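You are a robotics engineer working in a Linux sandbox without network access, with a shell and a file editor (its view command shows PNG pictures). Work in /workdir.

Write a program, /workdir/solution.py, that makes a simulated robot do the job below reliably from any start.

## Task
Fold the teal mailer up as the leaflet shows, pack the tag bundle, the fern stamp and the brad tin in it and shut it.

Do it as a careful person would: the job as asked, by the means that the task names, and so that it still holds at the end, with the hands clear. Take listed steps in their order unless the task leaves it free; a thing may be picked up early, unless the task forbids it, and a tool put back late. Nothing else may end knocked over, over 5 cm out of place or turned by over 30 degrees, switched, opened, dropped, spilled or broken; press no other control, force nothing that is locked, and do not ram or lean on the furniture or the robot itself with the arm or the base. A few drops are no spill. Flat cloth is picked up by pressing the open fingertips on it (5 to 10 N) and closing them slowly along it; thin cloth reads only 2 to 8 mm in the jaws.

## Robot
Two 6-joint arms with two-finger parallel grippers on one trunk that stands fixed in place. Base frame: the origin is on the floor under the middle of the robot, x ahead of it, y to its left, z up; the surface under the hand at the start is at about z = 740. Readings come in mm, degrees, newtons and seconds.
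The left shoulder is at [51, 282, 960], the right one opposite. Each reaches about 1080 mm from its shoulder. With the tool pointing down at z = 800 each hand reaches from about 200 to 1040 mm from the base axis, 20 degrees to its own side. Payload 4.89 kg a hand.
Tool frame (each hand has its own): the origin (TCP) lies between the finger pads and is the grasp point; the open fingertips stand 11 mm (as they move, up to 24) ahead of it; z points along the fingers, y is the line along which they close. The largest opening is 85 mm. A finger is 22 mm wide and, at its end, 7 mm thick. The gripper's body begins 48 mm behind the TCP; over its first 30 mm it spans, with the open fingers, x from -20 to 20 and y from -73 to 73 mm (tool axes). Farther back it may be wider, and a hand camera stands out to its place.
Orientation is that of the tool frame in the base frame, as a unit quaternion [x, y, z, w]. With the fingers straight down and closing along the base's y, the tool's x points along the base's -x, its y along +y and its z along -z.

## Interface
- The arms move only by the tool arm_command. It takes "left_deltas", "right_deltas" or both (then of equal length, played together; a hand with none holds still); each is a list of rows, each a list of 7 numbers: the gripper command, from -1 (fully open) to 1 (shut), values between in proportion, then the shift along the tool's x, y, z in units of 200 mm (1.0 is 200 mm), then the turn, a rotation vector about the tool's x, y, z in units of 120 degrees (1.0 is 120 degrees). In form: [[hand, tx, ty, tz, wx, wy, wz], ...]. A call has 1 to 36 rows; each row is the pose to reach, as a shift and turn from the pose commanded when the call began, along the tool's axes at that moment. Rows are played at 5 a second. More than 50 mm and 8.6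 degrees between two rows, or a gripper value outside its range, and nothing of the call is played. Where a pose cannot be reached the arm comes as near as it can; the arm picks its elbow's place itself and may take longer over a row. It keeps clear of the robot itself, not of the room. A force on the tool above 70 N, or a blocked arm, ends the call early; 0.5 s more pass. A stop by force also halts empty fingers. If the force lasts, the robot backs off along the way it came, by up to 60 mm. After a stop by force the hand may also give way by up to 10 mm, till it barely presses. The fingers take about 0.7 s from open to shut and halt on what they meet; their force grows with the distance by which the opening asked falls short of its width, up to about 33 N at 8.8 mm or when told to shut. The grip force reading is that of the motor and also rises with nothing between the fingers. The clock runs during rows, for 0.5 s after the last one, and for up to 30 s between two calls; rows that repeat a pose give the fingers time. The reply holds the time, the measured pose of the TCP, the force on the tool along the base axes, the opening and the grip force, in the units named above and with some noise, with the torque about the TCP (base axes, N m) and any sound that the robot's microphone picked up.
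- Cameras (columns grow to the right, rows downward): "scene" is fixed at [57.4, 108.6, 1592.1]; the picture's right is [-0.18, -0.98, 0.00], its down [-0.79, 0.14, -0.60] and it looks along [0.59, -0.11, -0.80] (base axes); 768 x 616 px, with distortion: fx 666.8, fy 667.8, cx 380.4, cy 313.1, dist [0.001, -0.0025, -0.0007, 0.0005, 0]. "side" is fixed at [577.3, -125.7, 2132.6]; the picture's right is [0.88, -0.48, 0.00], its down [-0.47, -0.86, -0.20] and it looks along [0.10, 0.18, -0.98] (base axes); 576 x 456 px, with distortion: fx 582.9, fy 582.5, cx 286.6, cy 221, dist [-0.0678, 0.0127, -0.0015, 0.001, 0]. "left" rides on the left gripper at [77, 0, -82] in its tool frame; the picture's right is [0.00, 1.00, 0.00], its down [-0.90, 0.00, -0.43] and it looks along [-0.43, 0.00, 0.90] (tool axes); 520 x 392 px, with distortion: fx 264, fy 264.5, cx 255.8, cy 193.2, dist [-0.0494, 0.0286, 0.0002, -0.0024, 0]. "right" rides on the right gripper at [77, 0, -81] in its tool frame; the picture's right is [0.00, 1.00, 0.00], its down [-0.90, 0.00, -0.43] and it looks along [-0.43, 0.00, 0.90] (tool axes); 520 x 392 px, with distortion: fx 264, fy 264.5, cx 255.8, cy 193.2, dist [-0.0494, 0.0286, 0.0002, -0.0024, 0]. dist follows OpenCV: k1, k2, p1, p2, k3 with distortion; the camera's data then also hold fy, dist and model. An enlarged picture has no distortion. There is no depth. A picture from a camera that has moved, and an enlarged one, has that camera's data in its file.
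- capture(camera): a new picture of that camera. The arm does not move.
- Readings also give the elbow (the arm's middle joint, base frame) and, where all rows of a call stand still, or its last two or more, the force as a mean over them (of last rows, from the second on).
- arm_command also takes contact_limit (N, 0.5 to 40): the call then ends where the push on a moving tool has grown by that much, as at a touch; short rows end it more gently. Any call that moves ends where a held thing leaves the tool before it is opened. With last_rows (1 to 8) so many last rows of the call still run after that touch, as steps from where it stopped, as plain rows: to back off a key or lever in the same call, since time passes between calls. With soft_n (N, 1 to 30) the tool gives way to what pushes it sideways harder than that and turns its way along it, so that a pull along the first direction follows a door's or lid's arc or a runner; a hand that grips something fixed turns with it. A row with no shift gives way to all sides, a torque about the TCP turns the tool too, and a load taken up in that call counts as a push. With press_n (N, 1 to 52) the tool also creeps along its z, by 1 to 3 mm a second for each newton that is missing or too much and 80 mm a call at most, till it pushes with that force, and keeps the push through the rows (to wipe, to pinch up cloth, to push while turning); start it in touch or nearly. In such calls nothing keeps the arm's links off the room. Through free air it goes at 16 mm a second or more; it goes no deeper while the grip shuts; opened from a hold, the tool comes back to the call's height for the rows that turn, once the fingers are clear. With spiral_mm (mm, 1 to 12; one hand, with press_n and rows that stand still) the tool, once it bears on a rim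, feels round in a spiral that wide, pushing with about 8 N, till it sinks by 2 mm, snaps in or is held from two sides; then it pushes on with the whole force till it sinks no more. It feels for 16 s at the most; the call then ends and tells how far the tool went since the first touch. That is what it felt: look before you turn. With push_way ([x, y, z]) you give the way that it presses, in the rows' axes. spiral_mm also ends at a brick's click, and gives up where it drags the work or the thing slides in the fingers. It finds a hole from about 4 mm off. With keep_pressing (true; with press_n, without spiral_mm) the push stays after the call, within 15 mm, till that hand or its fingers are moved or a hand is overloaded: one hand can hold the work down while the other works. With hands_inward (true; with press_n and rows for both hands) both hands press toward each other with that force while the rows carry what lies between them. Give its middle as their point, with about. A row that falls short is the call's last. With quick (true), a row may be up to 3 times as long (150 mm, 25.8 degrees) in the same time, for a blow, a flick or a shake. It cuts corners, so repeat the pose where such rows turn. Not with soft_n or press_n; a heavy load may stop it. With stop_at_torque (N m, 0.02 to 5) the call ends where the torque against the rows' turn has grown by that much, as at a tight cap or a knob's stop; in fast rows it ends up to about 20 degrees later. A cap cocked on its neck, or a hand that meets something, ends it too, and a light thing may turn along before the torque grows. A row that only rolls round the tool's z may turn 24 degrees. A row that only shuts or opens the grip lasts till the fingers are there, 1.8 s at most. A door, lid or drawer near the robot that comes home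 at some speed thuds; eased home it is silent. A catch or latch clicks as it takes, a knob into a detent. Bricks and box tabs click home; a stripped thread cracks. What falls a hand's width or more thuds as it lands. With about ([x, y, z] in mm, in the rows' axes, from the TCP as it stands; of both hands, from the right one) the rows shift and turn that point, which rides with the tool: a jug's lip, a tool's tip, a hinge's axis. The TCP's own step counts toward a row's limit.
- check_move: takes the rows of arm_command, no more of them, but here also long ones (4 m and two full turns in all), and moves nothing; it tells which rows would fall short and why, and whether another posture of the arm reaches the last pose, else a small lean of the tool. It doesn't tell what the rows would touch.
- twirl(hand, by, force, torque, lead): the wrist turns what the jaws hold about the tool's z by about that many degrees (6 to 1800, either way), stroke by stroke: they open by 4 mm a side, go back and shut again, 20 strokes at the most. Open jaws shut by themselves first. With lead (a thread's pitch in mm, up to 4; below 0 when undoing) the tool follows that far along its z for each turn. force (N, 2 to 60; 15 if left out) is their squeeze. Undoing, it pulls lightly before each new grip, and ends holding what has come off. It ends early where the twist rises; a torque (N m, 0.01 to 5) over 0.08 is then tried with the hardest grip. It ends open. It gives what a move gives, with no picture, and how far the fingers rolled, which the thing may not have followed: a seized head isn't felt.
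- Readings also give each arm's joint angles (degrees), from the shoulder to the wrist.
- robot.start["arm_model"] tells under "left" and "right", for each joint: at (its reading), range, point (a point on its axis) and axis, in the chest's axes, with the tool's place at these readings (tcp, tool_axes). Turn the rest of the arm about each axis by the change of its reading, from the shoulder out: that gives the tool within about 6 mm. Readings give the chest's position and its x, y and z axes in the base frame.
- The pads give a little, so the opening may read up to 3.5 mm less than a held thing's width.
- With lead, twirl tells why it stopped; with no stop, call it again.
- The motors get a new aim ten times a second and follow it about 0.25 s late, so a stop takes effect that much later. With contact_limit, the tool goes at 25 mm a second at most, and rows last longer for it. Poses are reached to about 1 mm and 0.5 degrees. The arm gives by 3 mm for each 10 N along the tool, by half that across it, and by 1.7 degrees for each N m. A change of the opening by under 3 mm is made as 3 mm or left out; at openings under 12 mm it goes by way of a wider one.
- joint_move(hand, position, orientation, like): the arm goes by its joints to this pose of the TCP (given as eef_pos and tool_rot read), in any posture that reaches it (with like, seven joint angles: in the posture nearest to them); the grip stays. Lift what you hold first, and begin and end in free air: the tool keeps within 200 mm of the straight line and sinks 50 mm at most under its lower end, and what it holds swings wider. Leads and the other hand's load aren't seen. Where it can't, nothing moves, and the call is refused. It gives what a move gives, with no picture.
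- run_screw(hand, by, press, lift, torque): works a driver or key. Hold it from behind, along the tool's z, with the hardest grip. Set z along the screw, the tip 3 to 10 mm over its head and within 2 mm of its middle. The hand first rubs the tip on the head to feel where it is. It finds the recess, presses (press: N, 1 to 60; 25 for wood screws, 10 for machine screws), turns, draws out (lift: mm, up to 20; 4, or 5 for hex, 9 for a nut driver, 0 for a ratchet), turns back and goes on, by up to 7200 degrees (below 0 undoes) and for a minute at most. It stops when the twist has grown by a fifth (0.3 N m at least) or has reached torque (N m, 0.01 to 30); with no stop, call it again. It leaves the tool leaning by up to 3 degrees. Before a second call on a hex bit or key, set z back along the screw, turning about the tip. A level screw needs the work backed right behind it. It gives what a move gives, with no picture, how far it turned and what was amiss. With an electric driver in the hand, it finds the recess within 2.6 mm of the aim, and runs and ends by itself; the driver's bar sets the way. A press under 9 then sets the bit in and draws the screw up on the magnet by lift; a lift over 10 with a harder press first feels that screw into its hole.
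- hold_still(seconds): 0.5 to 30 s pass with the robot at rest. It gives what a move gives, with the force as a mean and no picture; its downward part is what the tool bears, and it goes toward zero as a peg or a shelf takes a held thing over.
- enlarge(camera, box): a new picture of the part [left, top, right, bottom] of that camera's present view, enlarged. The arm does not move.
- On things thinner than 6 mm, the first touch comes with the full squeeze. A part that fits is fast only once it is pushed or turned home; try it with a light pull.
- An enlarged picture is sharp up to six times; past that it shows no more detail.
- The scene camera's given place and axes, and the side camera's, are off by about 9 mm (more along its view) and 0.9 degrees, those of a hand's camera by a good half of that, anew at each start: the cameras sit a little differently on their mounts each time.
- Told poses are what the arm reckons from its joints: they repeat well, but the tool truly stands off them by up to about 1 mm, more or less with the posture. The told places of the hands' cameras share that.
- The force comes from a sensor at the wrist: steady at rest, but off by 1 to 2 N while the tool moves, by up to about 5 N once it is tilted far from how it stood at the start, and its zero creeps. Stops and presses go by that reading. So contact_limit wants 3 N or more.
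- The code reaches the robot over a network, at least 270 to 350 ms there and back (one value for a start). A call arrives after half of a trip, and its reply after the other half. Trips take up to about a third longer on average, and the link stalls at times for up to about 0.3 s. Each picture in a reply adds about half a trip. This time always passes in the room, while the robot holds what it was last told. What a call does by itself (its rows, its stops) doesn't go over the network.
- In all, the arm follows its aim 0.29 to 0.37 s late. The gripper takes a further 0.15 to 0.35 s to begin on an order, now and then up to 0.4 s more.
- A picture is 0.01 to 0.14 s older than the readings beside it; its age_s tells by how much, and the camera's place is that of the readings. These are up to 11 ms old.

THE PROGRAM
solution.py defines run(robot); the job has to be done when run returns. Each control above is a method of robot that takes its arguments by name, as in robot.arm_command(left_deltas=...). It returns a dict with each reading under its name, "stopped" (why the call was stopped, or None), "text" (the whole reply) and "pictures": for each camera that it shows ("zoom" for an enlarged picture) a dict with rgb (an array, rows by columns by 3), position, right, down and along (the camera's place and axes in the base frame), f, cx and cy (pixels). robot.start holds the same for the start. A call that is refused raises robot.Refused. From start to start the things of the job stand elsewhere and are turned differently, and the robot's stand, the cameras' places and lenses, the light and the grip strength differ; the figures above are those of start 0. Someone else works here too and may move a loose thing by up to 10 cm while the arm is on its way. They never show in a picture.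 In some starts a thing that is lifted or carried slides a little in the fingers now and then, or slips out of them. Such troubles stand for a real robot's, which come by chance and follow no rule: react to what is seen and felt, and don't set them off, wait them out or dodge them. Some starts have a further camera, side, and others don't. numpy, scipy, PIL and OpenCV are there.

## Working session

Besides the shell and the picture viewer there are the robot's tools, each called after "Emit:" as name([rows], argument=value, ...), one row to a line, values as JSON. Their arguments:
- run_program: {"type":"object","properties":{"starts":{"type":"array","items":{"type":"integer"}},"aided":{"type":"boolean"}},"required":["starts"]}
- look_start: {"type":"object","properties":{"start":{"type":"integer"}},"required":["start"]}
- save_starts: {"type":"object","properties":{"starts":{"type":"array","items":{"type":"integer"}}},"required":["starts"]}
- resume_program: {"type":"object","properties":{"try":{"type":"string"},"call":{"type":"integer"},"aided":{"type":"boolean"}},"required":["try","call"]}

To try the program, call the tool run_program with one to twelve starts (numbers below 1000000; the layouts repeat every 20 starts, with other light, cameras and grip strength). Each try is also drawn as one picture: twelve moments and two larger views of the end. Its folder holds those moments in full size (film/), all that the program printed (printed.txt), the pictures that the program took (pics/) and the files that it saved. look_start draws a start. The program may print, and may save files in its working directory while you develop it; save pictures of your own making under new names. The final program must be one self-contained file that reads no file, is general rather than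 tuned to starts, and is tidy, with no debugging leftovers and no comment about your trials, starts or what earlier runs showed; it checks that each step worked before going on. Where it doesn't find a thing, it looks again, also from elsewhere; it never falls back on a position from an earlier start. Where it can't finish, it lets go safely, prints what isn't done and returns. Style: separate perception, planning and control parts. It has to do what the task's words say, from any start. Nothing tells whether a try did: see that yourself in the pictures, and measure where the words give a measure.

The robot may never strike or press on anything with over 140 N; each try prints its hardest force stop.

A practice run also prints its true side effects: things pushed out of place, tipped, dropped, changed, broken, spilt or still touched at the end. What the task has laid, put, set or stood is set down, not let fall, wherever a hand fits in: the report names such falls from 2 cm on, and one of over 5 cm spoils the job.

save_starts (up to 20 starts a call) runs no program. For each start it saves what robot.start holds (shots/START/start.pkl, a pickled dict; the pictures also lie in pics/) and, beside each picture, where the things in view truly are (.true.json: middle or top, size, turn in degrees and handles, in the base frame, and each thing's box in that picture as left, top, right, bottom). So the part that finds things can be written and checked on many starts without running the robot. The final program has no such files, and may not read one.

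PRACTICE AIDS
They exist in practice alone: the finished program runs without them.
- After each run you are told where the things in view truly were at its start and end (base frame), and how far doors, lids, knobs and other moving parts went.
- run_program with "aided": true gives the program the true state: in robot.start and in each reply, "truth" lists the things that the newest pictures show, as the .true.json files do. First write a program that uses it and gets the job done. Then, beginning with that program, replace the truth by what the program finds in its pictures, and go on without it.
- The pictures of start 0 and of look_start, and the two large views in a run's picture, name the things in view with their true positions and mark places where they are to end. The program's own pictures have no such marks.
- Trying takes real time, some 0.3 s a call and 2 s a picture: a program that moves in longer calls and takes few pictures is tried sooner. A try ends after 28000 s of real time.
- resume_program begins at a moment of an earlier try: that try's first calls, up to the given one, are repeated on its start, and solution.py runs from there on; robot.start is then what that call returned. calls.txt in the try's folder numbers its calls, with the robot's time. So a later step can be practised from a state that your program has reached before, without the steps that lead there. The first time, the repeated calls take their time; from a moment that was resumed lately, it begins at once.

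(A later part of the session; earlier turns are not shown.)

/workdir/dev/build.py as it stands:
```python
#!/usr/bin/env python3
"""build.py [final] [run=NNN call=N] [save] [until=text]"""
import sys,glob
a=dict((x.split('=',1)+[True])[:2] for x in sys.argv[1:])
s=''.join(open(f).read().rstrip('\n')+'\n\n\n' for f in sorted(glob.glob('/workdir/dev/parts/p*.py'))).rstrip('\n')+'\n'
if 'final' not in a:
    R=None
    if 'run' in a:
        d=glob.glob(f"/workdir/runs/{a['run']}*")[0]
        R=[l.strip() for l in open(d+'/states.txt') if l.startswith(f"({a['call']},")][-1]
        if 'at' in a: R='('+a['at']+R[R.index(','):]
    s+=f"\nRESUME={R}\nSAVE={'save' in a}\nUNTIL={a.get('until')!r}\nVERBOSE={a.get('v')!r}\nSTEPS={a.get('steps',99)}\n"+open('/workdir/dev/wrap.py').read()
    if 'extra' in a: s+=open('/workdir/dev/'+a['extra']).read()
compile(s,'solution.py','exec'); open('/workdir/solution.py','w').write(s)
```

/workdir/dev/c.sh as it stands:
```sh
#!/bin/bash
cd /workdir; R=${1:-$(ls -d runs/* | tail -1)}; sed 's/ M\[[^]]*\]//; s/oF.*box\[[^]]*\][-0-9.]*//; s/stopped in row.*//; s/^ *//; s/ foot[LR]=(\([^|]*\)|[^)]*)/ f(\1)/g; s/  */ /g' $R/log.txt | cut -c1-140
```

```bash
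cd /workdir; dev/c.sh | sed -n '40,130p'
```

```text
.262 r [169.3 -5. 48.9] o85.6 F[4.3 0.7 1.9] oR=-0.0 tR=20.2 iR=22.1
.263 r [194.4 -5.1 48.8] o85.2 F[-1.2 0.5 -0.1] tR=4.8 iR=5.9
.264 r [225.8 -5. 12.2] o30.4 F[-2.7 0.2 -0.6] 
.265 r [ 60.9 -5.9 126. ] o30.4 F[-1.3 0.8 0.4] beL=91.9 tR=14.6 iR=15.1
.266 r [187.5 -4.9 65.3] o30.4 F[-2.8 0.8 -0.2] oR=33.4 tR=6.0 iR=6.9
.267 r [256.6 -9.9 97.4] o50.4 F[-2.8 0.4 -0.6] B=90.9 tR=4.7 iR=5.6
back 92.5/91.7 #275 t=726 err [ 4.1 -0.8] 0.6 
.276 l [-88. 28.9 8. ] o2.9 F[ 0.4 -2.9 17.2] B=87.8
back 87.7/88.0 #280 t=733 err [ 2.4 -0.3] 0.6 
.281 r [237. -9.8 35.3] o50.4 F[-2.8 0.4 -0.4] 
.282 r [216.3 -9.3 57.7] o50.4 F[-2.3 0.1 -1. ] oR=36.6
.283 r [200.9 -10.4 75.9] o50.4 F[-2.6 0.4 -1.3] oR=45.1
.284 r [181.5 -9.9 90.2] o50.4 F[-2.3 0.4 -1.1] tR=6.6 iR=7.1
.285 r [164.1 -10.3 97. ] o50.4 F[-2.4 0.6 -1. ] oR=60.9 tR=7.8 iR=8.4
.286 r [138.9 -10.3 83.5] o50.4 F[-2.1 0. -0.5] oR=72.1
.287 r [117.5 -10.1 68.9] o50.4 F[-1.9 0.1 0. ] feR=89.1 oR=85.7
.288 r [108.5 -10.6 69.7] o50.4 F[-0.2 0.5 0.8] feR=90.0 beR=90.0 oR=90.4 tR=11.8 iR=9.5
.289 r [ 99.6 -10.1 72.2] o51.6 F[1.1 0.6 2.2] tR=21.2 iR=16.7
.290 r [ 91.5 -10.2 73.7] o52.0 F[ 1.3 -0.2 1.2] B=88.7 tR=33.2
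.291 r [ 78.8 -10.7 71.2] o52.8 F[2.3 0.8 1.9] beL=92.9 tR=55.2
.292 r [ 69.8 -10.4 55.7] o54.0 F[0.9 0.6 3.3] tR=79.8
.293 r [ 68.7 -10.5 45.9] o50.4 F[-1.3 0.9 4. ] tR=98.7 iR=18.8
.294 r [ 71.3 -10.2 33.2] o43.9 F[-5.9 1.6 4.9] oR=89.2 iR=62.8 f(60.5,6.0)
.295 r [ 69.7 -10.8 54.6] o50.4 F[-0.2 0.5 0.5] feR=88.8 beR=88.8 oR=83.5 tR=77.2 iR=41.8
.296 r [ 72.8 -10.6 30.5] o37.9 F[-1.3 0.6 1.3] oR=88.8 tR=97.0 iR=50.1 f(46.1,13.7)
.297 r [ 75.5 -10.6 14.3] o33.1 F[-1.5 0.5 1. ] tR=98.2 iR=62.3 f(59.6,6.4)
.298 r [88.6 -9.1 26.9] o35.2 F[-13.3 4.6 -3.3] beL=88.8 oL=1.1 tR=94.3 iR=68.6 f(62.2,5.9)
.299 r [83.5 -9.9 27.1] o19.9 F[-2.4 1.4 -0.1] tR=84.3 iR=82.6 f(66.6,6.0)
.300 r [ 83.9 -10.7 27.4] o15.1 F[ 1.4 -0.6 1.6] beL=89.7 tR=74.1 iR=98.4 f(73.1,5.8)
.301 r [ 73.4 -10.8 30.3] o37.9 F[-0.2 0.6 -0.3] tR=71.9 iR=102.1 f(74.9,5.8)
.302 r [ 76.1 -10.5 14.4] o33.1 F[-1. 0.8 0.4] tR=78.6 iR=79.6 f(57.4,10.0)
.303 r [90.6 -9.9 26.1] o33.6 F[-5.2 2. -2.4] iR=91.8 f(69.9,5.9)
.304 r [83.5 -9.9 27. ] o16.8 F[-1.4 1. -0.8] tR=76.3 iR=94.5 f(71.1,5.9)
.305 r [ 84.8 -10.9 27.2] o9.6 F[ 3.9 -1.8 2.2] B=89.9 feR=89.8 beR=89.8 oR=90.3 tR=69.9 iR=110.2 f(81.8,5.5)
.306 r [ 84.8 -10.9 26.7] o9.6 F[ 3.7 -7.7 18.4] f(81.8,5.5)
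.307 r [ 84.7 -10.7 26.9] o9.6 F[ 4.6 -9.7 27.9] tR=71.6 iR=108.5 f(81.7,5.3)
#308 heard: click
.308 r [ 84.7 -10.6 26. ] o9.6 F[ 5.3 -8.8 34.8] tR=80.5 iR=99.8 f(81.7,4.3)
.309 r [ 84.6 -10.6 20. ] o30.4 F[-0.6 0.3 -0.3] iR=98.5 f(80.6,4.4)
.310 r [ 84.8 -10.2 85.2] o30.4 F[-0.4 0.8 -0.7] 
.311 r [ 82.6 -10.6 76.5] o0.0 F[-0.8 0.7 0.4] 
.312 r [ 82.6 -10.9 70.6] o0.0 F[-0.3 -0.4 3.7] tR=81.6 f(80.6,4.3)
.313 r [ 81.8 -10.5 70. ] o0.0 F[-0.2 -4.9 11.5] tR=88.4 iR=91.0 f(80.6,3.4)
.314 r [ 82.6 -10.9 84.8] o0.0 F[-0.5 0.2 -0.8] f(80.5,3.4)
.315 l [-86.3 28.8 7.2] o28.1 F[ 1. -0. -0.9] 
.316 l [-87.7 18. 91.3] o28.1 F[ 0.8 0.1 -0.8] 
.317 r [ 82.8 -10.4 175. ] o0.0 F[-0.7 1.1 -0.8] 
.318 l [-146.7 -20.4 347.3] o85.2 F[ 1.1 -0.6 -0.2] 
.319 r [112.1 -16.3 309.2] o85.2 F[-2. 0.2 -1.3] 
.320 r [120.1 -20.8 347.7] o85.2 F[-2.4 0.6 -0.9] 
inspect ov=0.90 #324 t=827 err [0.9 0.3] 0.2 F=88/89 B=89/90 feL=86/87 beL=89/89 feR=88/89 beR=89/89 oR=90/90 tR=90/89 iR=90/91
ENDED Lost('until')
```

```bash
cd /workdir; rm -rf dev/parts_095; cp -r dev/parts dev/parts_095; python3 dev/build.py
```

```text
(no output)
```

Emit:
run_program(starts=[110,111,112,113,114,115,116,117,138,139,120,121], aided=true)

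```text
start 110: the program ran to its end; ended at 1705 s after 681 calls; force stops 0; side effects: none; picture: runs/095_start110/film.png
truly, at the start (base frame, mm): teal mailer middle [554.0, 30.0, 741.0], turned -35.0 degrees; tag bundle middle [816.0, -194.0, 748.0], turned 66.0 degrees; teal mailer inside top [557.0, 34.0, 743.0], turned -35.0 degrees; fern stamp middle [866.0, -56.0, 748.0], turned 51.0 degrees; brad tin middle [788.0, 31.0, 748.0], turned 141.0 degrees; teal mailer left back ear middle [515.0, 161.0, 741.0], turned to 0.0 degrees (shut 90.0, open 0.0); teal mailer left lid wing middle [569.0, 226.0, 741.0], turned to 0.0 degrees (shut 90.0, open 0.0); teal mailer right front ear middle [594.0, -100.0, 741.0], turned to -0.0 degrees (shut 90.0, open 0.0); teal mailer left outer wall middle [455.0, 101.0, 741.0], turned to -0.0 degrees (shut 90.0, open 0.0); teal mailer left wall top middle [425.0, 122.0, 741.0], turned to -0.0 degrees (shut 90.0, open 0.0); teal mailer back wall middle [604.0, 100.0, 741.0], turned to -0.0 degrees (shut 90.0, open 0.0); teal mailer lid middle [652.0, 168.0, 741.0], turned to -0.0 degrees (shut 90.0, open 0.0); teal mailer front wall middle [505.0, -39.0, 741.0], turned to 0.0 degrees (shut 90.0, open 0.0); teal mailer left inner wall middle [396.0, 143.0, 741.0], turned to -0.0 degrees (shut 90.0, open 0.0); teal mailer tuck flap middle [698.0, 232.0, 741.0], turned to -0.0 degrees (shut 90.0, open 0.0); teal mailer right outer wall middle [654.0, -40.0, 741.0], turned to -0.0 degrees (shut 90.0, open 0.0)
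truly, at the end (base frame, mm): teal mailer left wall top middle [490.0, 242.0, 809.0], turned to 89.0 degrees (shut 90.0, open 0.0); teal mailer right wall top middle [510.0, 73.0, 809.0], turned to 87.5 degrees (shut 90.0, open 0.0); teal mailer left lid wing middle [493.0, 233.0, 782.0], turned to 93.0 degrees (shut 90.0, open 0.0); teal mailer right lid wing middle [511.0, 82.0, 782.0], turned to 90.9 degrees (shut 90.0, open 0.0); teal mailer lid middle [500.0, 158.0, 806.0], turned to 91.5 degrees (shut 90.0, open 0.0); teal mailer left outer wall middle [490.0, 245.0, 775.0], turned to 89.6 degrees (shut 90.0, open 0.0); teal mailer left inner wall middle [491.0, 238.0, 776.0], turned to 90.4 degrees (shut 90.0, open 0.0); teal mailer right outer wall middle [510.0, 70.0, 775.0], turned to 89.6 degrees (shut 90.0, open 0.0); teal mailer right inner wall middle [509.0, 77.0, 776.0], turned to 91.8 degrees (shut 90.0, open 0.0); teal mailer front wall middle [448.0, 151.0, 775.0], turned to 89.3 degrees (shut 90.0, open 0.0); teal mailer tuck flap middle [451.0, 152.0, 774.0], turned to 88.1 degrees (shut 90.0, open 0.0); teal mailer back wall middle [551.0, 163.0, 775.0], turned to 91.1 degrees (shut 90.0, open 0.0); door lever middle [503.0, 731.0, 1021.0], turned to -0.0 degrees (shut 0.0, open 40.0)
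truly, parts that move: teal mailer left back ear turns from 90 (shut) to 0 (open) degrees: 0 at the start, 0 to 170 on the way, 89.5 at the end; teal mailer left lid wing turns from 90 (shut) to 0 (open) degrees: 0 at the start, 0 to 162.7 on the way, 93 at the end; teal mailer right front ear turns from 90 (shut) to 0 (open) degrees: -0 at the start, -35.5 to 146.4 on the way, 89.4 at the end; teal mailer left outer wall turns from 90 (shut) to 0 (open) degrees: -0 at the start, -0 to 90.4 on the way, 89.6 at the end; teal mailer left wall top turns from 90 (shut) to 0 (open) degrees: -0 at the start, -0.1 to 99.5 on the way, 89 at the end; teal mailer back wall turns from 90 (shut) to 0 (open) degrees: -0 at the start, -0.2 to 91.1 on the way, 91.1 at the end; teal mailer lid turns from 90 (shut) to 0 (open) degrees: -0 at the start, -2.6 to 91.5 on the way, 91.5 at the end; teal mailer front wall turns from 90 (shut) to 0 (open) degrees: 0 at the start, 0 to 148.8 on the way, 89.3 at the end
trouble with 'pack the brad tin': stopped in row 17 (right hand): the held thing left the tool; the commanded pose is now the measured one
DONE

start 111: the program ran to its end; ended at 1602 s after 668 calls; force stops 0; side effects: none; picture: runs/095_start111/film.png
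truly, at the start (base frame, mm): teal mailer middle [513.0, 149.0, 741.0], turned -22.0 degrees; tag bundle middle [699.0, -82.0, 748.0], turned -126.0 degrees; teal mailer inside top [514.0, 152.0, 743.0], turned -22.0 degrees; fern stamp middle [607.0, -68.0, 748.0], turned 103.0 degrees; brad tin middle [770.0, -127.0, 748.0], turned -97.0 degrees; teal mailer tuck flap middle [608.0, 378.0, 741.0], turned to -0.0 degrees (shut 90.0, open 0.0); teal mailer lid middle [577.0, 304.0, 741.0], turned to -0.0 degrees (shut 90.0, open 0.0); teal mailer right lid wing middle [671.0, 265.0, 741.0], turned to 0.0 degrees (shut 90.0, open 0.0); teal mailer left lid wing middle [483.0, 343.0, 741.0], turned to 0.0 degrees (shut 90.0, open 0.0); teal mailer right front ear middle [580.0, 30.0, 741.0], turned to -0.0 degrees (shut 90.0, open 0.0); teal mailer back wall middle [545.0, 227.0, 741.0], turned to -0.0 degrees (shut 90.0, open 0.0); teal mailer right back ear middle [644.0, 185.0, 741.0], turned to 0.0 degrees (shut 90.0, open 0.0); teal mailer right inner wall middle [693.0, 74.0, 741.0], turned to -0.0 degrees (shut 90.0, open 0.0); teal mailer left back ear middle [445.0, 267.0, 741.0], turned to 0.0 degrees (shut 90.0, open 0.0); teal mailer right wall top middle [659.0, 88.0, 741.0], turned to -0.0 degrees (shut 90.0, open 0.0); teal mailer right outer wall middle [625.0, 102.0, 741.0], turned to -0.0 degrees (shut 90.0, open 0.0)
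truly, at the end (base frame, mm): teal mailer middle [574.0, 146.0, 741.0], turned -70.0 degrees; teal mailer left wall top middle [545.0, 226.0, 808.0], turned to 91.4 degrees (shut 90.0, open 0.0); teal mailer right wall top middle [603.0, 66.0, 809.0], turned to 87.8 degrees (shut 90.0, open 0.0); teal mailer left lid wing middle [550.0, 218.0, 782.0], turned to 91.8 degrees (shut 90.0, open 0.0); teal mailer right lid wing middle [602.0, 74.0, 782.0], turned to 90.9 degrees (shut 90.0, open 0.0); teal mailer lid middle [574.0, 146.0, 806.0], turned to 91.5 degrees (shut 90.0, open 0.0); teal mailer left outer wall middle [544.0, 229.0, 775.0], turned to 89.6 degrees (shut 90.0, open 0.0); teal mailer right outer wall middle [604.0, 62.0, 775.0], turned to 89.6 degrees (shut 90.0, open 0.0); teal mailer left inner wall middle [546.0, 222.0, 776.0], turned to 87.9 degrees (shut 90.0, open 0.0); teal mailer right inner wall middle [602.0, 69.0, 776.0], turned to 91.6 degrees (shut 90.0, open 0.0); teal mailer left front ear middle [518.0, 216.0, 774.0], turned to 89.4 degrees (shut 90.0, open 0.0); teal mailer front wall middle [525.0, 128.0, 775.0], turned to 89.3 degrees (shut 90.0, open 0.0); teal mailer tuck flap middle [528.0, 129.0, 774.0], turned to 88.1 degrees (shut 90.0, open 0.0); teal mailer back wall middle [622.0, 163.0, 775.0], turned to 91.1 degrees (shut 90.0, open 0.0)
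truly, parts that move: teal mailer tuck flap turns from 90 (shut) to 0 (open) degrees: -0 at the start, -1.1 to 115.5 on the way, 88.1 at the end; teal mailer lid turns from 90 (shut) to 0 (open) degrees: -0 at the start, -1.9 to 91.5 on the way, 91.5 at the end; teal mailer right lid wing turns from 90 (shut) to 0 (open) degrees: 0 at the start, -1.4 to 161 on the way, 90.9 at the end; teal mailer left lid wing turns from 90 (shut) to 0 (open) degrees: 0 at the start, 0 to 158.8 on the way, 91.8 at the end; teal mailer right front ear turns from 90 (shut) to 0 (open) degrees: -0 at the start, -40.5 to 145.4 on the way, 89.4 at the end; teal mailer back wall turns from 90 (shut) to 0 (open) degrees: -0 at the start, -0 to 91.1 on the way, 91.1 at the end; teal mailer right back ear turns from 90 (shut) to 0 (open) degrees: 0 at the start, 0 to 170.3 on the way, 89.4 at the end; teal mailer right inner wall turns from 90 (shut) to 0 (open) degrees: -0 at the start, -0 to 109.4 on the way, 91.6 at the end
DONE

start 112: the program ran to its end; ended at 1731 s after 664 calls; force stops 0; side effects: none; picture: runs/095_start112/film.png
truly, at the start (base frame, mm): teal mailer middle [544.0, 195.0, 741.0], turned -36.0 degrees; tag bundle middle [848.0, -159.0, 748.0], turned -147.0 degrees; teal mailer inside top [546.0, 198.0, 743.0], turned -36.0 degrees; fern stamp middle [808.0, 9.0, 748.0], turned -70.0 degrees; brad tin middle [681.0, -74.0, 748.0], turned -47.0 degrees; teal mailer left back ear middle [506.0, 326.0, 741.0], turned to 0.0 degrees (shut 90.0, open 0.0); teal mailer left lid wing middle [561.0, 390.0, 741.0], turned to 0.0 degrees (shut 90.0, open 0.0); teal mailer back wall middle [594.0, 264.0, 741.0], turned to -0.0 degrees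 (shut 90.0, open 0.0); teal mailer lid middle [643.0, 331.0, 741.0], turned to -0.0 degrees (shut 90.0, open 0.0); teal mailer left outer wall middle [445.0, 267.0, 741.0], turned to -0.0 degrees (shut 90.0, open 0.0); teal mailer left wall top middle [415.0, 289.0, 741.0], turned to -0.0 degrees (shut 90.0, open 0.0); teal mailer left inner wall middle [387.0, 310.0, 741.0], turned to -0.0 degrees (shut 90.0, open 0.0); teal mailer tuck flap middle [690.0, 395.0, 741.0], turned to -0.0 degrees (shut 90.0, open 0.0); teal mailer right front ear middle [581.0, 64.0, 741.0], turned to -0.0 degrees (shut 90.0, open 0.0); teal mailer right lid wing middle [725.0, 270.0, 741.0], turned to 0.0 degrees (shut 90.0, open 0.0); teal mailer right back ear middle [680.0, 199.0, 741.0], turned to 0.0 degrees (shut 90.0, open 0.0)
truly, at the end (base frame, mm): teal mailer middle [467.0, 178.0, 741.0], turned -80.0 degrees; teal mailer right wall top middle [481.0, 95.0, 809.0], turned to 88.5 degrees (shut 90.0, open 0.0); teal mailer left wall top middle [452.0, 262.0, 809.0], turned to 89.9 degrees (shut 90.0, open 0.0); teal mailer right lid wing middle [482.0, 104.0, 782.0], turned to 93.0 degrees (shut 90.0, open 0.0); teal mailer left lid wing middle [455.0, 254.0, 782.0], turned to 90.9 degrees (shut 90.0, open 0.0); teal mailer lid middle [467.0, 179.0, 806.0], turned to 91.5 degrees (shut 90.0, open 0.0); teal mailer right outer wall middle [482.0, 91.0, 775.0], turned to 89.6 degrees (shut 90.0, open 0.0); teal mailer right inner wall middle [481.0, 98.0, 776.0], turned to 90.8 degrees (shut 90.0, open 0.0); teal mailer left outer wall middle [451.0, 266.0, 775.0], turned to 89.6 degrees (shut 90.0, open 0.0); teal mailer left inner wall middle [453.0, 259.0, 776.0],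 turned to 89.5 degrees (shut 90.0, open 0.0); teal mailer front wall middle [416.0, 169.0, 775.0], turned to 89.3 degrees (shut 90.0, open 0.0); teal mailer tuck flap middle [419.0, 170.0, 774.0], turned to 88.1 degrees (shut 90.0, open 0.0); teal mailer back wall middle [517.0, 187.0, 775.0], turned to 91.1 degrees (shut 90.0, open 0.0)
truly, parts that move: teal mailer left back ear turns from 90 (shut) to 0 (open) degrees: 0 at the start, 0 to 171.3 on the way, 89.5 at the end; teal mailer left lid wing turns from 90 (shut) to 0 (open) degrees: 0 at the start, -1.4 to 160.3 on the way, 90.9 at the end; teal mailer back wall turns from 90 (shut) to 0 (open) degrees: -0 at the start, -0 to 91.1 on the way, 91.1 at the end; teal mailer lid turns from 90 (shut) to 0 (open) degrees: -0 at the start, -2.1 to 91.5 on the way, 91.5 at the end; teal mailer left outer wall turns from 90 (shut) to 0 (open) degrees: -0 at the start, -0 to 90.4 on the way, 89.6 at the end; teal mailer left wall top turns from 90 (shut) to 0 (open) degrees: -0 at the start, -0.1 to 99.5 on the way, 89.9 at the end; teal mailer left inner wall turns from 90 (shut) to 0 (open) degrees: -0 at the start, -0.1 to 110.1 on the way, 89.5 at the end; teal mailer tuck flap turns from 90 (shut) to 0 (open) degrees: -0 at the start, -1.4 to 115 on the way, 88.1 at the end
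DONE

start 113: the program ran to its end; ended at 1753 s after 678 calls; force stops 0; side effects: none; picture: runs/095_start113/film.png
truly, at the start (base frame, mm): teal mailer middle [580.0, 102.0, 741.0], turned -42.0 degrees; tag bundle middle [836.0, -73.0, 748.0], turned -153.0 degrees; teal mailer inside top [583.0, 105.0, 743.0], turned -42.0 degrees; fern stamp middle [654.0, -94.0, 748.0], turned 26.0 degrees; brad tin middle [746.0, -175.0, 748.0], turned 73.0 degrees; teal mailer left lid wing middle [617.0, 295.0, 741.0], turned to 0.0 degrees (shut 90.0, open 0.0); teal mailer left back ear middle [556.0, 236.0, 741.0], turned to 0.0 degrees (shut 90.0, open 0.0); teal mailer lid middle [693.0, 227.0, 741.0], turned to -0.0 degrees (shut 90.0, open 0.0); teal mailer back wall middle [637.0, 165.0, 741.0], turned to -0.0 degrees (shut 90.0, open 0.0); teal mailer tuck flap middle [746.0, 287.0, 741.0], turned to -0.0 degrees (shut 90.0, open 0.0); teal mailer left outer wall middle [489.0, 183.0, 741.0], turned to -0.0 degrees (shut 90.0, open 0.0); teal mailer left wall top middle [462.0, 208.0, 741.0], turned to -0.0 degrees (shut 90.0, open 0.0); teal mailer left inner wall middle [435.0, 232.0, 741.0], turned to -0.0 degrees (shut 90.0, open 0.0); teal mailer right lid wing middle [768.0, 159.0, 741.0], turned to 0.0 degrees (shut 90.0, open 0.0); teal mailer right inner wall middle [725.0, -28.0, 741.0], turned to -0.0 degrees (shut 90.0, open 0.0); teal mailer left front ear middle [444.0, 112.0, 741.0], turned to -0.0 degrees (shut 90.0, open 0.0)
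truly, at the end (base frame, mm): teal mailer middle [586.0, 179.0, 741.0], turned -59.0 degrees; teal mailer left wall top middle [542.0, 252.0, 809.0], turned to 90.3 degrees (shut 90.0, open 0.0); teal mailer right wall top middle [631.0, 107.0, 809.0], turned to 88.4 degrees (shut 90.0, open 0.0); teal mailer left lid wing middle [548.0, 245.0, 782.0], turned to 91.6 degrees (shut 90.0, open 0.0); teal mailer lid middle [586.0, 179.0, 806.0], turned to 91.5 degrees (shut 90.0, open 0.0); teal mailer right lid wing middle [627.0, 115.0, 782.0], turned to 91.8 degrees (shut 90.0, open 0.0); teal mailer left outer wall middle [540.0, 255.0, 775.0], turned to 89.6 degrees (shut 90.0, open 0.0); teal mailer left inner wall middle [544.0, 249.0, 776.0], turned to 89.1 degrees (shut 90.0, open 0.0); teal mailer left front ear middle [517.0, 237.0, 774.0], turned to 89.4 degrees (shut 90.0, open 0.0); teal mailer right outer wall middle [632.0, 104.0, 775.0], turned to 89.6 degrees (shut 90.0, open 0.0); teal mailer right inner wall middle [629.0, 110.0, 776.0], turned to 91.0 degrees (shut 90.0, open 0.0); teal mailer front wall middle [542.0, 152.0, 775.0], turned to 89.3 degrees (shut 90.0, open 0.0); teal mailer tuck flap middle [544.0, 154.0, 774.0], turned to 88.1 degrees (shut 90.0, open 0.0); teal mailer back wall middle [629.0, 206.0, 775.0], turned to 91.1 degrees (shut 90.0, open 0.0)
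truly, parts that move: teal mailer left lid wing turns from 90 (shut) to 0 (open) degrees: 0 at the start, 0 to 157.7 on the way, 91.6 at the end; teal mailer left back ear turns from 90 (shut) to 0 (open) degrees: 0 at the start, 0 to 168.4 on the way, 89.5 at the end; teal mailer lid turns from 90 (shut) to 0 (open) degrees: -0 at the start, -1.3 to 91.5 on the way, 91.5 at the end; teal mailer back wall turns from 90 (shut) to 0 (open) degrees: -0 at the start, -0 to 91.1 on the way, 91.1 at the end; teal mailer tuck flap turns from 90 (shut) to 0 (open) degrees: -0 at the start, -1.4 to 114.8 on the way, 88.1 at the end; teal mailer left outer wall turns from 90 (shut) to 0 (open) degrees: -0 at the start, -0.1 to 90.4 on the way, 89.6 at the end; teal mailer left wall top turns from 90 (shut) to 0 (open) degrees: -0 at the start, -0.1 to 99.4 on the way, 90.3 at the end; teal mailer left inner wall turns from 90 (shut) to 0 (open) degrees: -0 at the start, -0 to 99.1 on the way, 89.1 at the end
DONE

start 114: the program ran to its end; ended at 1936 s after 731 calls; force stops 0; side effects: none; picture: runs/095_start114/film.png
truly, at the start (base frame, mm): teal mailer middle [449.0, 206.0, 741.0], turned -28.0 degrees; tag bundle middle [728.0, -51.0, 748.0], turned -159.0 degrees; teal mailer inside top [451.0, 209.0, 743.0], turned -28.0 degrees; fern stamp middle [758.0, -180.0, 748.0], turned -131.0 degrees; brad tin middle [633.0, -158.0, 748.0], turned -60.0 degrees; teal mailer back wall middle [490.0, 281.0, 741.0], turned to -0.0 degrees (shut 90.0, open 0.0); teal mailer right back ear middle [584.0, 228.0, 741.0], turned to 0.0 degrees (shut 90.0, open 0.0); teal mailer right lid wing middle [619.0, 305.0, 741.0], turned to 0.0 degrees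 (shut 90.0, open 0.0); teal mailer lid middle [530.0, 354.0, 741.0], turned to -0.0 degrees (shut 90.0, open 0.0); teal mailer right outer wall middle [557.0, 148.0, 741.0], turned to -0.0 degrees (shut 90.0, open 0.0); teal mailer right wall top middle [589.0, 130.0, 741.0], turned to -0.0 degrees (shut 90.0, open 0.0); teal mailer tuck flap middle [568.0, 424.0, 741.0], turned to -0.0 degrees (shut 90.0, open 0.0); teal mailer left back ear middle [395.0, 331.0, 741.0], turned to 0.0 degrees (shut 90.0, open 0.0); teal mailer left lid wing middle [440.0, 402.0, 741.0], turned to 0.0 degrees (shut 90.0, open 0.0); teal mailer right inner wall middle [621.0, 113.0, 741.0], turned to -0.0 degrees (shut 90.0, open 0.0); teal mailer right front ear middle [504.0, 81.0, 741.0], turned to -0.0 degrees (shut 90.0, open 0.0)
truly, at the end (base frame, mm): teal mailer left wall top middle [430.0, 335.0, 809.0], turned to 88.9 degrees (shut 90.0, open 0.0); teal mailer right wall top middle [461.0, 168.0, 808.0], turned to 90.5 degrees (shut 90.0, open 0.0); teal mailer left lid wing middle [433.0, 327.0, 782.0], turned to 92.3 degrees (shut 90.0, open 0.0); teal mailer right lid wing middle [461.0, 177.0, 782.0], turned to 92.0 degrees (shut 90.0, open 0.0); teal mailer lid middle [446.0, 252.0, 806.0], turned to 91.5 degrees (shut 90.0, open 0.0); teal mailer left outer wall middle [429.0, 339.0, 775.0], turned to 89.6 degrees (shut 90.0, open 0.0); teal mailer left inner wall middle [430.0, 332.0, 776.0], turned to 90.5 degrees (shut 90.0, open 0.0); teal mailer right outer wall middle [461.0, 165.0, 775.0], turned to 89.6 degrees (shut 90.0, open 0.0); teal mailer right inner wall middle [460.0, 172.0, 776.0], turned to 88.9 degrees (shut 90.0, open 0.0); teal mailer front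 wall middle [394.0, 242.0, 775.0], turned to 89.3 degrees (shut 90.0, open 0.0); teal mailer back wall middle [495.0, 261.0, 775.0], turned to 91.1 degrees (shut 90.0, open 0.0); door lever middle [467.0, 766.0, 1021.0], turned to -0.0 degrees (shut 0.0, open 40.0)
truly, parts that move: teal mailer back wall turns from 90 (shut) to 0 (open) degrees: -0 at the start, -0.3 to 91.1 on the way, 91.1 at the end; teal mailer right back ear turns from 90 (shut) to 0 (open) degrees: 0 at the start, 0 to 169.3 on the way, 89.5 at the end; teal mailer right lid wing turns from 90 (shut) to 0 (open) degrees: 0 at the start, -0.4 to 161.6 on the way, 92 at the end; teal mailer lid turns from 90 (shut) to 0 (open) degrees: -0 at the start, -3.1 to 91.5 on the way, 91.5 at the end; teal mailer right outer wall turns from 90 (shut) to 0 (open) degrees: -0 at the start, -0.1 to 90.4 on the way, 89.6 at the end; teal mailer right wall top turns from 90 (shut) to 0 (open) degrees: -0 at the start, -0 to 99.5 on the way, 90.5 at the end; teal mailer tuck flap turns from 90 (shut) to 0 (open) degrees: -0 at the start, -1.4 to 114.2 on the way, 88.1 at the end; teal mailer left back ear turns from 90 (shut) to 0 (open) degrees: 0 at the start, 0 to 169.9 on the way, 89.5 at the end
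trouble with 'pack the tag bundle': the fingers missed the tag bundle
trouble with 'pack the tag bundle': the mailer has moved
DONE

start 115: the program ran to its end; ended at 1657 s after 661 calls; force stops 0; side effects: none; picture: runs/095_start115/film.png
truly, at the start (base frame, mm): teal mailer middle [658.0, 119.0, 741.0], turned 46.0 degrees; tag bundle middle [898.0, -41.0, 748.0], turned 138.0 degrees; teal mailer inside top [655.0, 122.0, 743.0], turned 46.0 degrees; fern stamp middle [911.0, -165.0, 748.0], turned -111.0 degrees; brad tin middle [833.0, -213.0, 748.0], turned -80.0 degrees; teal mailer right back ear middle [674.0, 254.0, 741.0], turned to 0.0 degrees (shut 90.0, open 0.0); teal mailer right outer wall middle [744.0, 206.0, 741.0], turned to -0.0 degrees (shut 90.0, open 0.0); teal mailer right wall top middle [769.0, 232.0, 741.0], turned to -0.0 degrees (shut 90.0, open 0.0); teal mailer back wall middle [597.0, 179.0, 741.0], turned to -0.0 degrees (shut 90.0, open 0.0); teal mailer right lid wing middle [609.0, 309.0, 741.0], turned to 0.0 degrees (shut 90.0, open 0.0); teal mailer right inner wall middle [795.0, 258.0, 741.0], turned to -0.0 degrees (shut 90.0, open 0.0); teal mailer right front ear middle [793.0, 137.0, 741.0], turned to -0.0 degrees (shut 90.0, open 0.0); teal mailer lid middle [538.0, 237.0, 741.0], turned to -0.0 degrees (shut 90.0, open 0.0); teal mailer front wall middle [719.0, 60.0, 741.0], turned to 0.0 degrees (shut 90.0, open 0.0); teal mailer left back ear middle [523.0, 101.0, 741.0], turned to 0.0 degrees (shut 90.0, open 0.0); teal mailer tuck flap middle [481.0, 293.0, 741.0], turned to -0.0 degrees (shut 90.0, open 0.0)
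truly, at the end (base frame, mm): teal mailer right wall top middle [562.0, 86.0, 809.0], turned to 86.3 degrees (shut 90.0, open 0.0); teal mailer left wall top middle [566.0, 256.0, 808.0], turned to 92.1 degrees (shut 90.0, open 0.0); teal mailer left lid wing middle [567.0, 247.0, 782.0], turned to 92.6 degrees (shut 90.0, open 0.0); teal mailer right lid wing middle [564.0, 95.0, 782.0], turned to 92.0 degrees (shut 90.0, open 0.0); teal mailer lid middle [564.0, 171.0, 806.0], turned to 91.3 degrees (shut 90.0, open 0.0); teal mailer left outer wall middle [566.0, 259.0, 775.0], turned to 89.6 degrees (shut 90.0, open 0.0); teal mailer right outer wall middle [562.0, 82.0, 775.0], turned to 89.6 degrees (shut 90.0, open 0.0); teal mailer right inner wall middle [562.0, 89.0, 776.0], turned to 93.1 degrees (shut 90.0, open 0.0); teal mailer left inner wall middle [565.0, 252.0, 776.0], turned to 87.3 degrees (shut 90.0, open 0.0); teal mailer front wall middle [512.0, 172.0, 775.0], turned to 89.3 degrees (shut 90.0, open 0.0); teal mailer tuck flap middle [515.0, 172.0, 774.0], turned to 88.3 degrees (shut 90.0, open 0.0); teal mailer back wall middle [615.0, 170.0, 775.0], turned to 91.1 degrees (shut 90.0, open 0.0); door lever middle [573.0, 731.0, 1021.0], turned to -0.0 degrees (shut 0.0, open 40.0)
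truly, parts that move: teal mailer right back ear turns from 90 (shut) to 0 (open) degrees: 0 at the start, 0 to 168.4 on the way, 89.5 at the end; teal mailer right outer wall turns from 90 (shut) to 0 (open) degrees: -0 at the start, -0.1 to 90.4 on the way, 89.6 at the end; teal mailer right wall top turns from 90 (shut) to 0 (open) degrees: -0 at the start, -0 to 99.7 on the way, 86.3 at the end; teal mailer back wall turns from 90 (shut) to 0 (open) degrees: -0 at the start, -0 to 91.1 on the way, 91.1 at the end; teal mailer right lid wing turns from 90 (shut) to 0 (open) degrees: 0 at the start, -1.4 to 160.2 on the way, 92 at the end; teal mailer right inner wall turns from 90 (shut) to 0 (open) degrees: -0 at the start, -0 to 110.3 on the way, 93.1 at the end; teal mailer right front ear turns from 90 (shut) to 0 (open) degrees: -0 at the start, -39.3 to 143 on the way, 89.4 at the end; teal mailer lid turns from 90 (shut) to 0 (open) degrees: -0 at the start, -3 to 91.3 on the way, 91.3 at the end
DONE

start 116: the program ran to its end; ended at 1620 s after 657 calls; force stops 0; side effects: none; picture: runs/095_start116/film.png
truly, at the start (base frame, mm): teal mailer middle [587.0, 16.0, 741.0], turned -42.0 degrees; tag bundle middle [813.0, -40.0, 748.0], turned -119.0 degrees; teal mailer inside top [589.0, 19.0, 743.0], turned -42.0 degrees; fern stamp middle [889.0, -111.0, 748.0], turned -36.0 degrees; brad tin middle [840.0, -223.0, 748.0], turned -110.0 degrees; teal mailer left lid wing middle [623.0, 209.0, 741.0], turned to 0.0 degrees (shut 90.0, open 0.0); teal mailer lid middle [699.0, 141.0, 741.0], turned to -0.0 degrees (shut 90.0, open 0.0); teal mailer tuck flap middle [753.0, 200.0, 741.0], turned to -0.0 degrees (shut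 90.0, open 0.0); teal mailer left back ear middle [562.0, 150.0, 741.0], turned to 0.0 degrees (shut 90.0, open 0.0); teal mailer back wall middle [644.0, 79.0, 741.0], turned to -0.0 degrees (shut 90.0, open 0.0); teal mailer right lid wing middle [774.0, 73.0, 741.0], turned to 0.0 degrees (shut 90.0, open 0.0); teal mailer right back ear middle [722.0, 6.0, 741.0], turned to 0.0 degrees (shut 90.0, open 0.0); teal mailer right front ear middle [611.0, -118.0, 741.0], turned to -0.0 degrees (shut 90.0, open 0.0); teal mailer left outer wall middle [496.0, 98.0, 741.0], turned to -0.0 degrees (shut 90.0, open 0.0); teal mailer left wall top middle [469.0, 122.0, 741.0], turned to -0.0 degrees (shut 90.0, open 0.0); teal mailer left inner wall middle [442.0, 146.0, 741.0], turned to -0.0 degrees (shut 90.0, open 0.0)
truly, at the end (base frame, mm): teal mailer left wall top middle [596.0, 187.0, 809.0], turned to 90.1 degrees (shut 90.0, open 0.0); teal mailer right wall top middle [619.0, 18.0, 809.0], turned to 85.1 degrees (shut 90.0, open 0.0); teal mailer left lid wing middle [599.0, 179.0, 782.0], turned to 91.0 degrees (shut 90.0, open 0.0); teal mailer right lid wing middle [620.0, 27.0, 782.0], turned to 90.4 degrees (shut 90.0, open 0.0); teal mailer lid middle [608.0, 103.0, 806.0], turned to 91.5 degrees (shut 90.0, open 0.0); teal mailer left outer wall middle [595.0, 190.0, 775.0], turned to 89.6 degrees (shut 90.0, open 0.0); teal mailer left inner wall middle [596.0, 183.0, 776.0], turned to 89.2 degrees (shut 90.0, open 0.0); teal mailer right inner wall middle [618.0, 22.0, 776.0], turned to 94.2 degrees (shut 90.0, open 0.0); teal mailer right outer wall middle [619.0, 15.0, 775.0], turned to 89.6 degrees (shut 90.0, open 0.0); teal mailer front wall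 middle [556.0, 96.0, 775.0], turned to 89.3 degrees (shut 90.0, open 0.0); teal mailer tuck flap middle [559.0, 96.0, 774.0], turned to 88.1 degrees (shut 90.0, open 0.0); teal mailer back wall middle [658.0, 110.0, 775.0], turned to 91.1 degrees (shut 90.0, open 0.0); door lever middle [573.0, 660.0, 1021.0], turned to -0.0 degrees (shut 0.0, open 40.0)
truly, parts that move: teal mailer left lid wing turns from 90 (shut) to 0 (open) degrees: 0 at the start, 0 to 162.8 on the way, 91 at the end; teal mailer lid turns from 90 (shut) to 0 (open) degrees: -0 at the start, -1.4 to 91.5 on the way, 91.5 at the end; teal mailer tuck flap turns from 90 (shut) to 0 (open) degrees: -0 at the start, -1.3 to 114.9 on the way, 88.1 at the end; teal mailer left back ear turns from 90 (shut) to 0 (open) degrees: 0 at the start, 0 to 170.1 on the way, 89.5 at the end; teal mailer back wall turns from 90 (shut) to 0 (open) degrees: -0 at the start, -0.1 to 91.1 on the way, 91.1 at the end; teal mailer right lid wing turns from 90 (shut) to 0 (open) degrees: 0 at the start, -0.4 to 158.6 on the way, 90.4 at the end; teal mailer right back ear turns from 90 (shut) to 0 (open) degrees: 0 at the start, 0 to 169.8 on the way, 89.4 at the end; teal mailer right front ear turns from 90 (shut) to 0 (open) degrees: -0 at the start, -27.9 to 145.3 on the way, 89.4 at the end
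DONE

start 117: the program ran to its end; ended at 1786 s after 695 calls; force stops 0; side effects: none; picture: runs/095_start117/film.png
truly, at the start (base frame, mm): teal mailer middle [719.0, 170.0, 741.0], turned -99.0 degrees; tag bundle middle [731.0, -199.0, 748.0], turned 58.0 degrees; teal mailer inside top [723.0, 170.0, 743.0], turned -99.0 degrees; fern stamp middle [786.0, -31.0, 748.0], turned -88.0 degrees; brad tin middle [585.0, -98.0, 748.0], turned 134.0 degrees; mailer leaflet middle [928.0, -234.0, 873.0], turned -91.0 degrees; teal mailer right inner wall middle [689.0, -22.0, 741.0], turned to -0.0 degrees (shut 90.0, open 0.0); teal mailer left front ear middle [653.0, 289.0, 741.0], turned to -0.0 degrees (shut 90.0, open 0.0); teal mailer right wall top middle [695.0, 13.0, 741.0], turned to -0.0 degrees (shut 90.0, open 0.0); teal mailer left wall top middle [743.0, 327.0, 741.0], turned to -0.0 degrees (shut 90.0, open 0.0); teal mailer left outer wall middle [737.0, 291.0, 741.0], turned to -0.0 degrees (shut 90.0, open 0.0); teal mailer left inner wall middle [748.0, 363.0, 741.0], turned to -0.0 degrees (shut 90.0, open 0.0); teal mailer front wall middle [635.0, 183.0, 741.0], turned to 0.0 degrees (shut 90.0, open 0.0); teal mailer right outer wall middle [700.0, 50.0, 741.0], turned to -0.0 degrees (shut 90.0, open 0.0); teal mailer right front ear middle [620.0, 76.0, 741.0], turned to -0.0 degrees (shut 90.0, open 0.0); teal mailer right back ear middle [785.0, 51.0, 741.0], turned to 0.0 degrees (shut 90.0, open 0.0)
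truly, at the end (base frame, mm): teal mailer right wall top middle [614.0, 44.0, 809.0], turned to 86.4 degrees (shut 90.0, open 0.0); teal mailer left wall top middle [656.0, 210.0, 809.0], turned to 87.5 degrees (shut 90.0, open 0.0); teal mailer right lid wing middle [618.0, 52.0, 782.0], turned to 91.4 degrees (shut 90.0, open 0.0); teal mailer left lid wing middle [655.0, 201.0, 782.0], turned to 90.6 degrees (shut 90.0, open 0.0); teal mailer lid middle [635.0, 127.0, 806.0], turned to 91.5 degrees (shut 90.0, open 0.0); teal mailer right outer wall middle [613.0, 41.0, 775.0], turned to 89.6 degrees (shut 90.0, open 0.0); teal mailer right inner wall middle [615.0, 48.0, 776.0], turned to 93.0 degrees (shut 90.0, open 0.0); teal mailer left outer wall middle [657.0, 213.0, 775.0], turned to 89.6 degrees (shut 90.0, open 0.0); teal mailer left inner wall middle [655.0, 206.0, 776.0], turned to 91.9 degrees (shut 90.0, open 0.0); teal mailer front wall middle [585.0, 140.0, 775.0], turned to 89.3 degrees (shut 90.0, open 0.0); teal mailer tuck flap middle [588.0, 139.0, 774.0], turned to 88.1 degrees (shut 90.0, open 0.0); teal mailer back wall middle [684.0, 115.0, 775.0], turned to 91.1 degrees (shut 90.0, open 0.0)
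truly, parts that move: teal mailer right inner wall turns from 90 (shut) to 0 (open) degrees: -0 at the start, -0 to 110.6 on the way, 93 at the end; teal mailer left front ear turns from 90 (shut) to 0 (open) degrees: -0 at the start, -27.9 to 146.3 on the way, 89.4 at the end; teal mailer right wall top turns from 90 (shut) to 0 (open) degrees: -0 at the start, -0 to 98.7 on the way, 86.4 at the end; teal mailer left wall top turns from 90 (shut) to 0 (open) degrees: -0 at the start, -0.1 to 99 on the way, 87.5 at the end; teal mailer left outer wall turns from 90 (shut) to 0 (open) degrees: -0 at the start, -0 to 90.4 on the way, 89.6 at the end; teal mailer left inner wall turns from 90 (shut) to 0 (open) degrees: -0 at the start, -0 to 109.5 on the way, 91.9 at the end; teal mailer front wall turns from 90 (shut) to 0 (open) degrees: 0 at the start, 0 to 147 on the way, 89.3 at the end; teal mailer right outer wall turns from 90 (shut) to 0 (open) degrees: -0 at the start, -0.1 to 90.4 on the way, 89.6 at the end
DONE

start 138: the program ran to its end; ended at 1651 s after 661 calls; force stops 0; side effects: none; picture: runs/095_start138/film.png
truly, at the start (base frame, mm): teal mailer middle [414.0, 156.0, 741.0], turned -40.0 degrees; tag bundle middle [813.0, -110.0, 748.0], turned -41.0 degrees; teal mailer inside top [416.0, 159.0, 743.0], turned -40.0 degrees; fern stamp middle [630.0, -90.0, 748.0], turned 35.0 degrees; brad tin middle [676.0, -146.0, 748.0], turned -135.0 degrees; teal mailer lid middle [523.0, 285.0, 741.0], turned to -0.0 degrees (shut 90.0, open 0.0); teal mailer right inner wall middle [562.0, 30.0, 741.0], turned to -0.0 degrees (shut 90.0, open 0.0); teal mailer tuck flap middle [574.0, 345.0, 741.0], turned to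 -0.0 degrees (shut 90.0, open 0.0); teal mailer right front ear middle [442.0, 23.0, 741.0], turned to -0.0 degrees (shut 90.0, open 0.0); teal mailer back wall middle [469.0, 221.0, 741.0], turned to -0.0 degrees (shut 90.0, open 0.0); teal mailer left lid wing middle [445.0, 350.0, 741.0], turned to 0.0 degrees (shut 90.0, open 0.0); teal mailer right wall top middle [535.0, 53.0, 741.0], turned to -0.0 degrees (shut 90.0, open 0.0); teal mailer right lid wing middle [600.0, 219.0, 741.0], turned to 0.0 degrees (shut 90.0, open 0.0); teal mailer left back ear middle [386.0, 289.0, 741.0], turned to 0.0 degrees (shut 90.0, open 0.0); teal mailer right outer wall middle [507.0, 77.0, 741.0], turned to -0.0 degrees (shut 90.0, open 0.0); teal mailer right back ear middle [550.0, 150.0, 741.0], turned to 0.0 degrees (shut 90.0, open 0.0)
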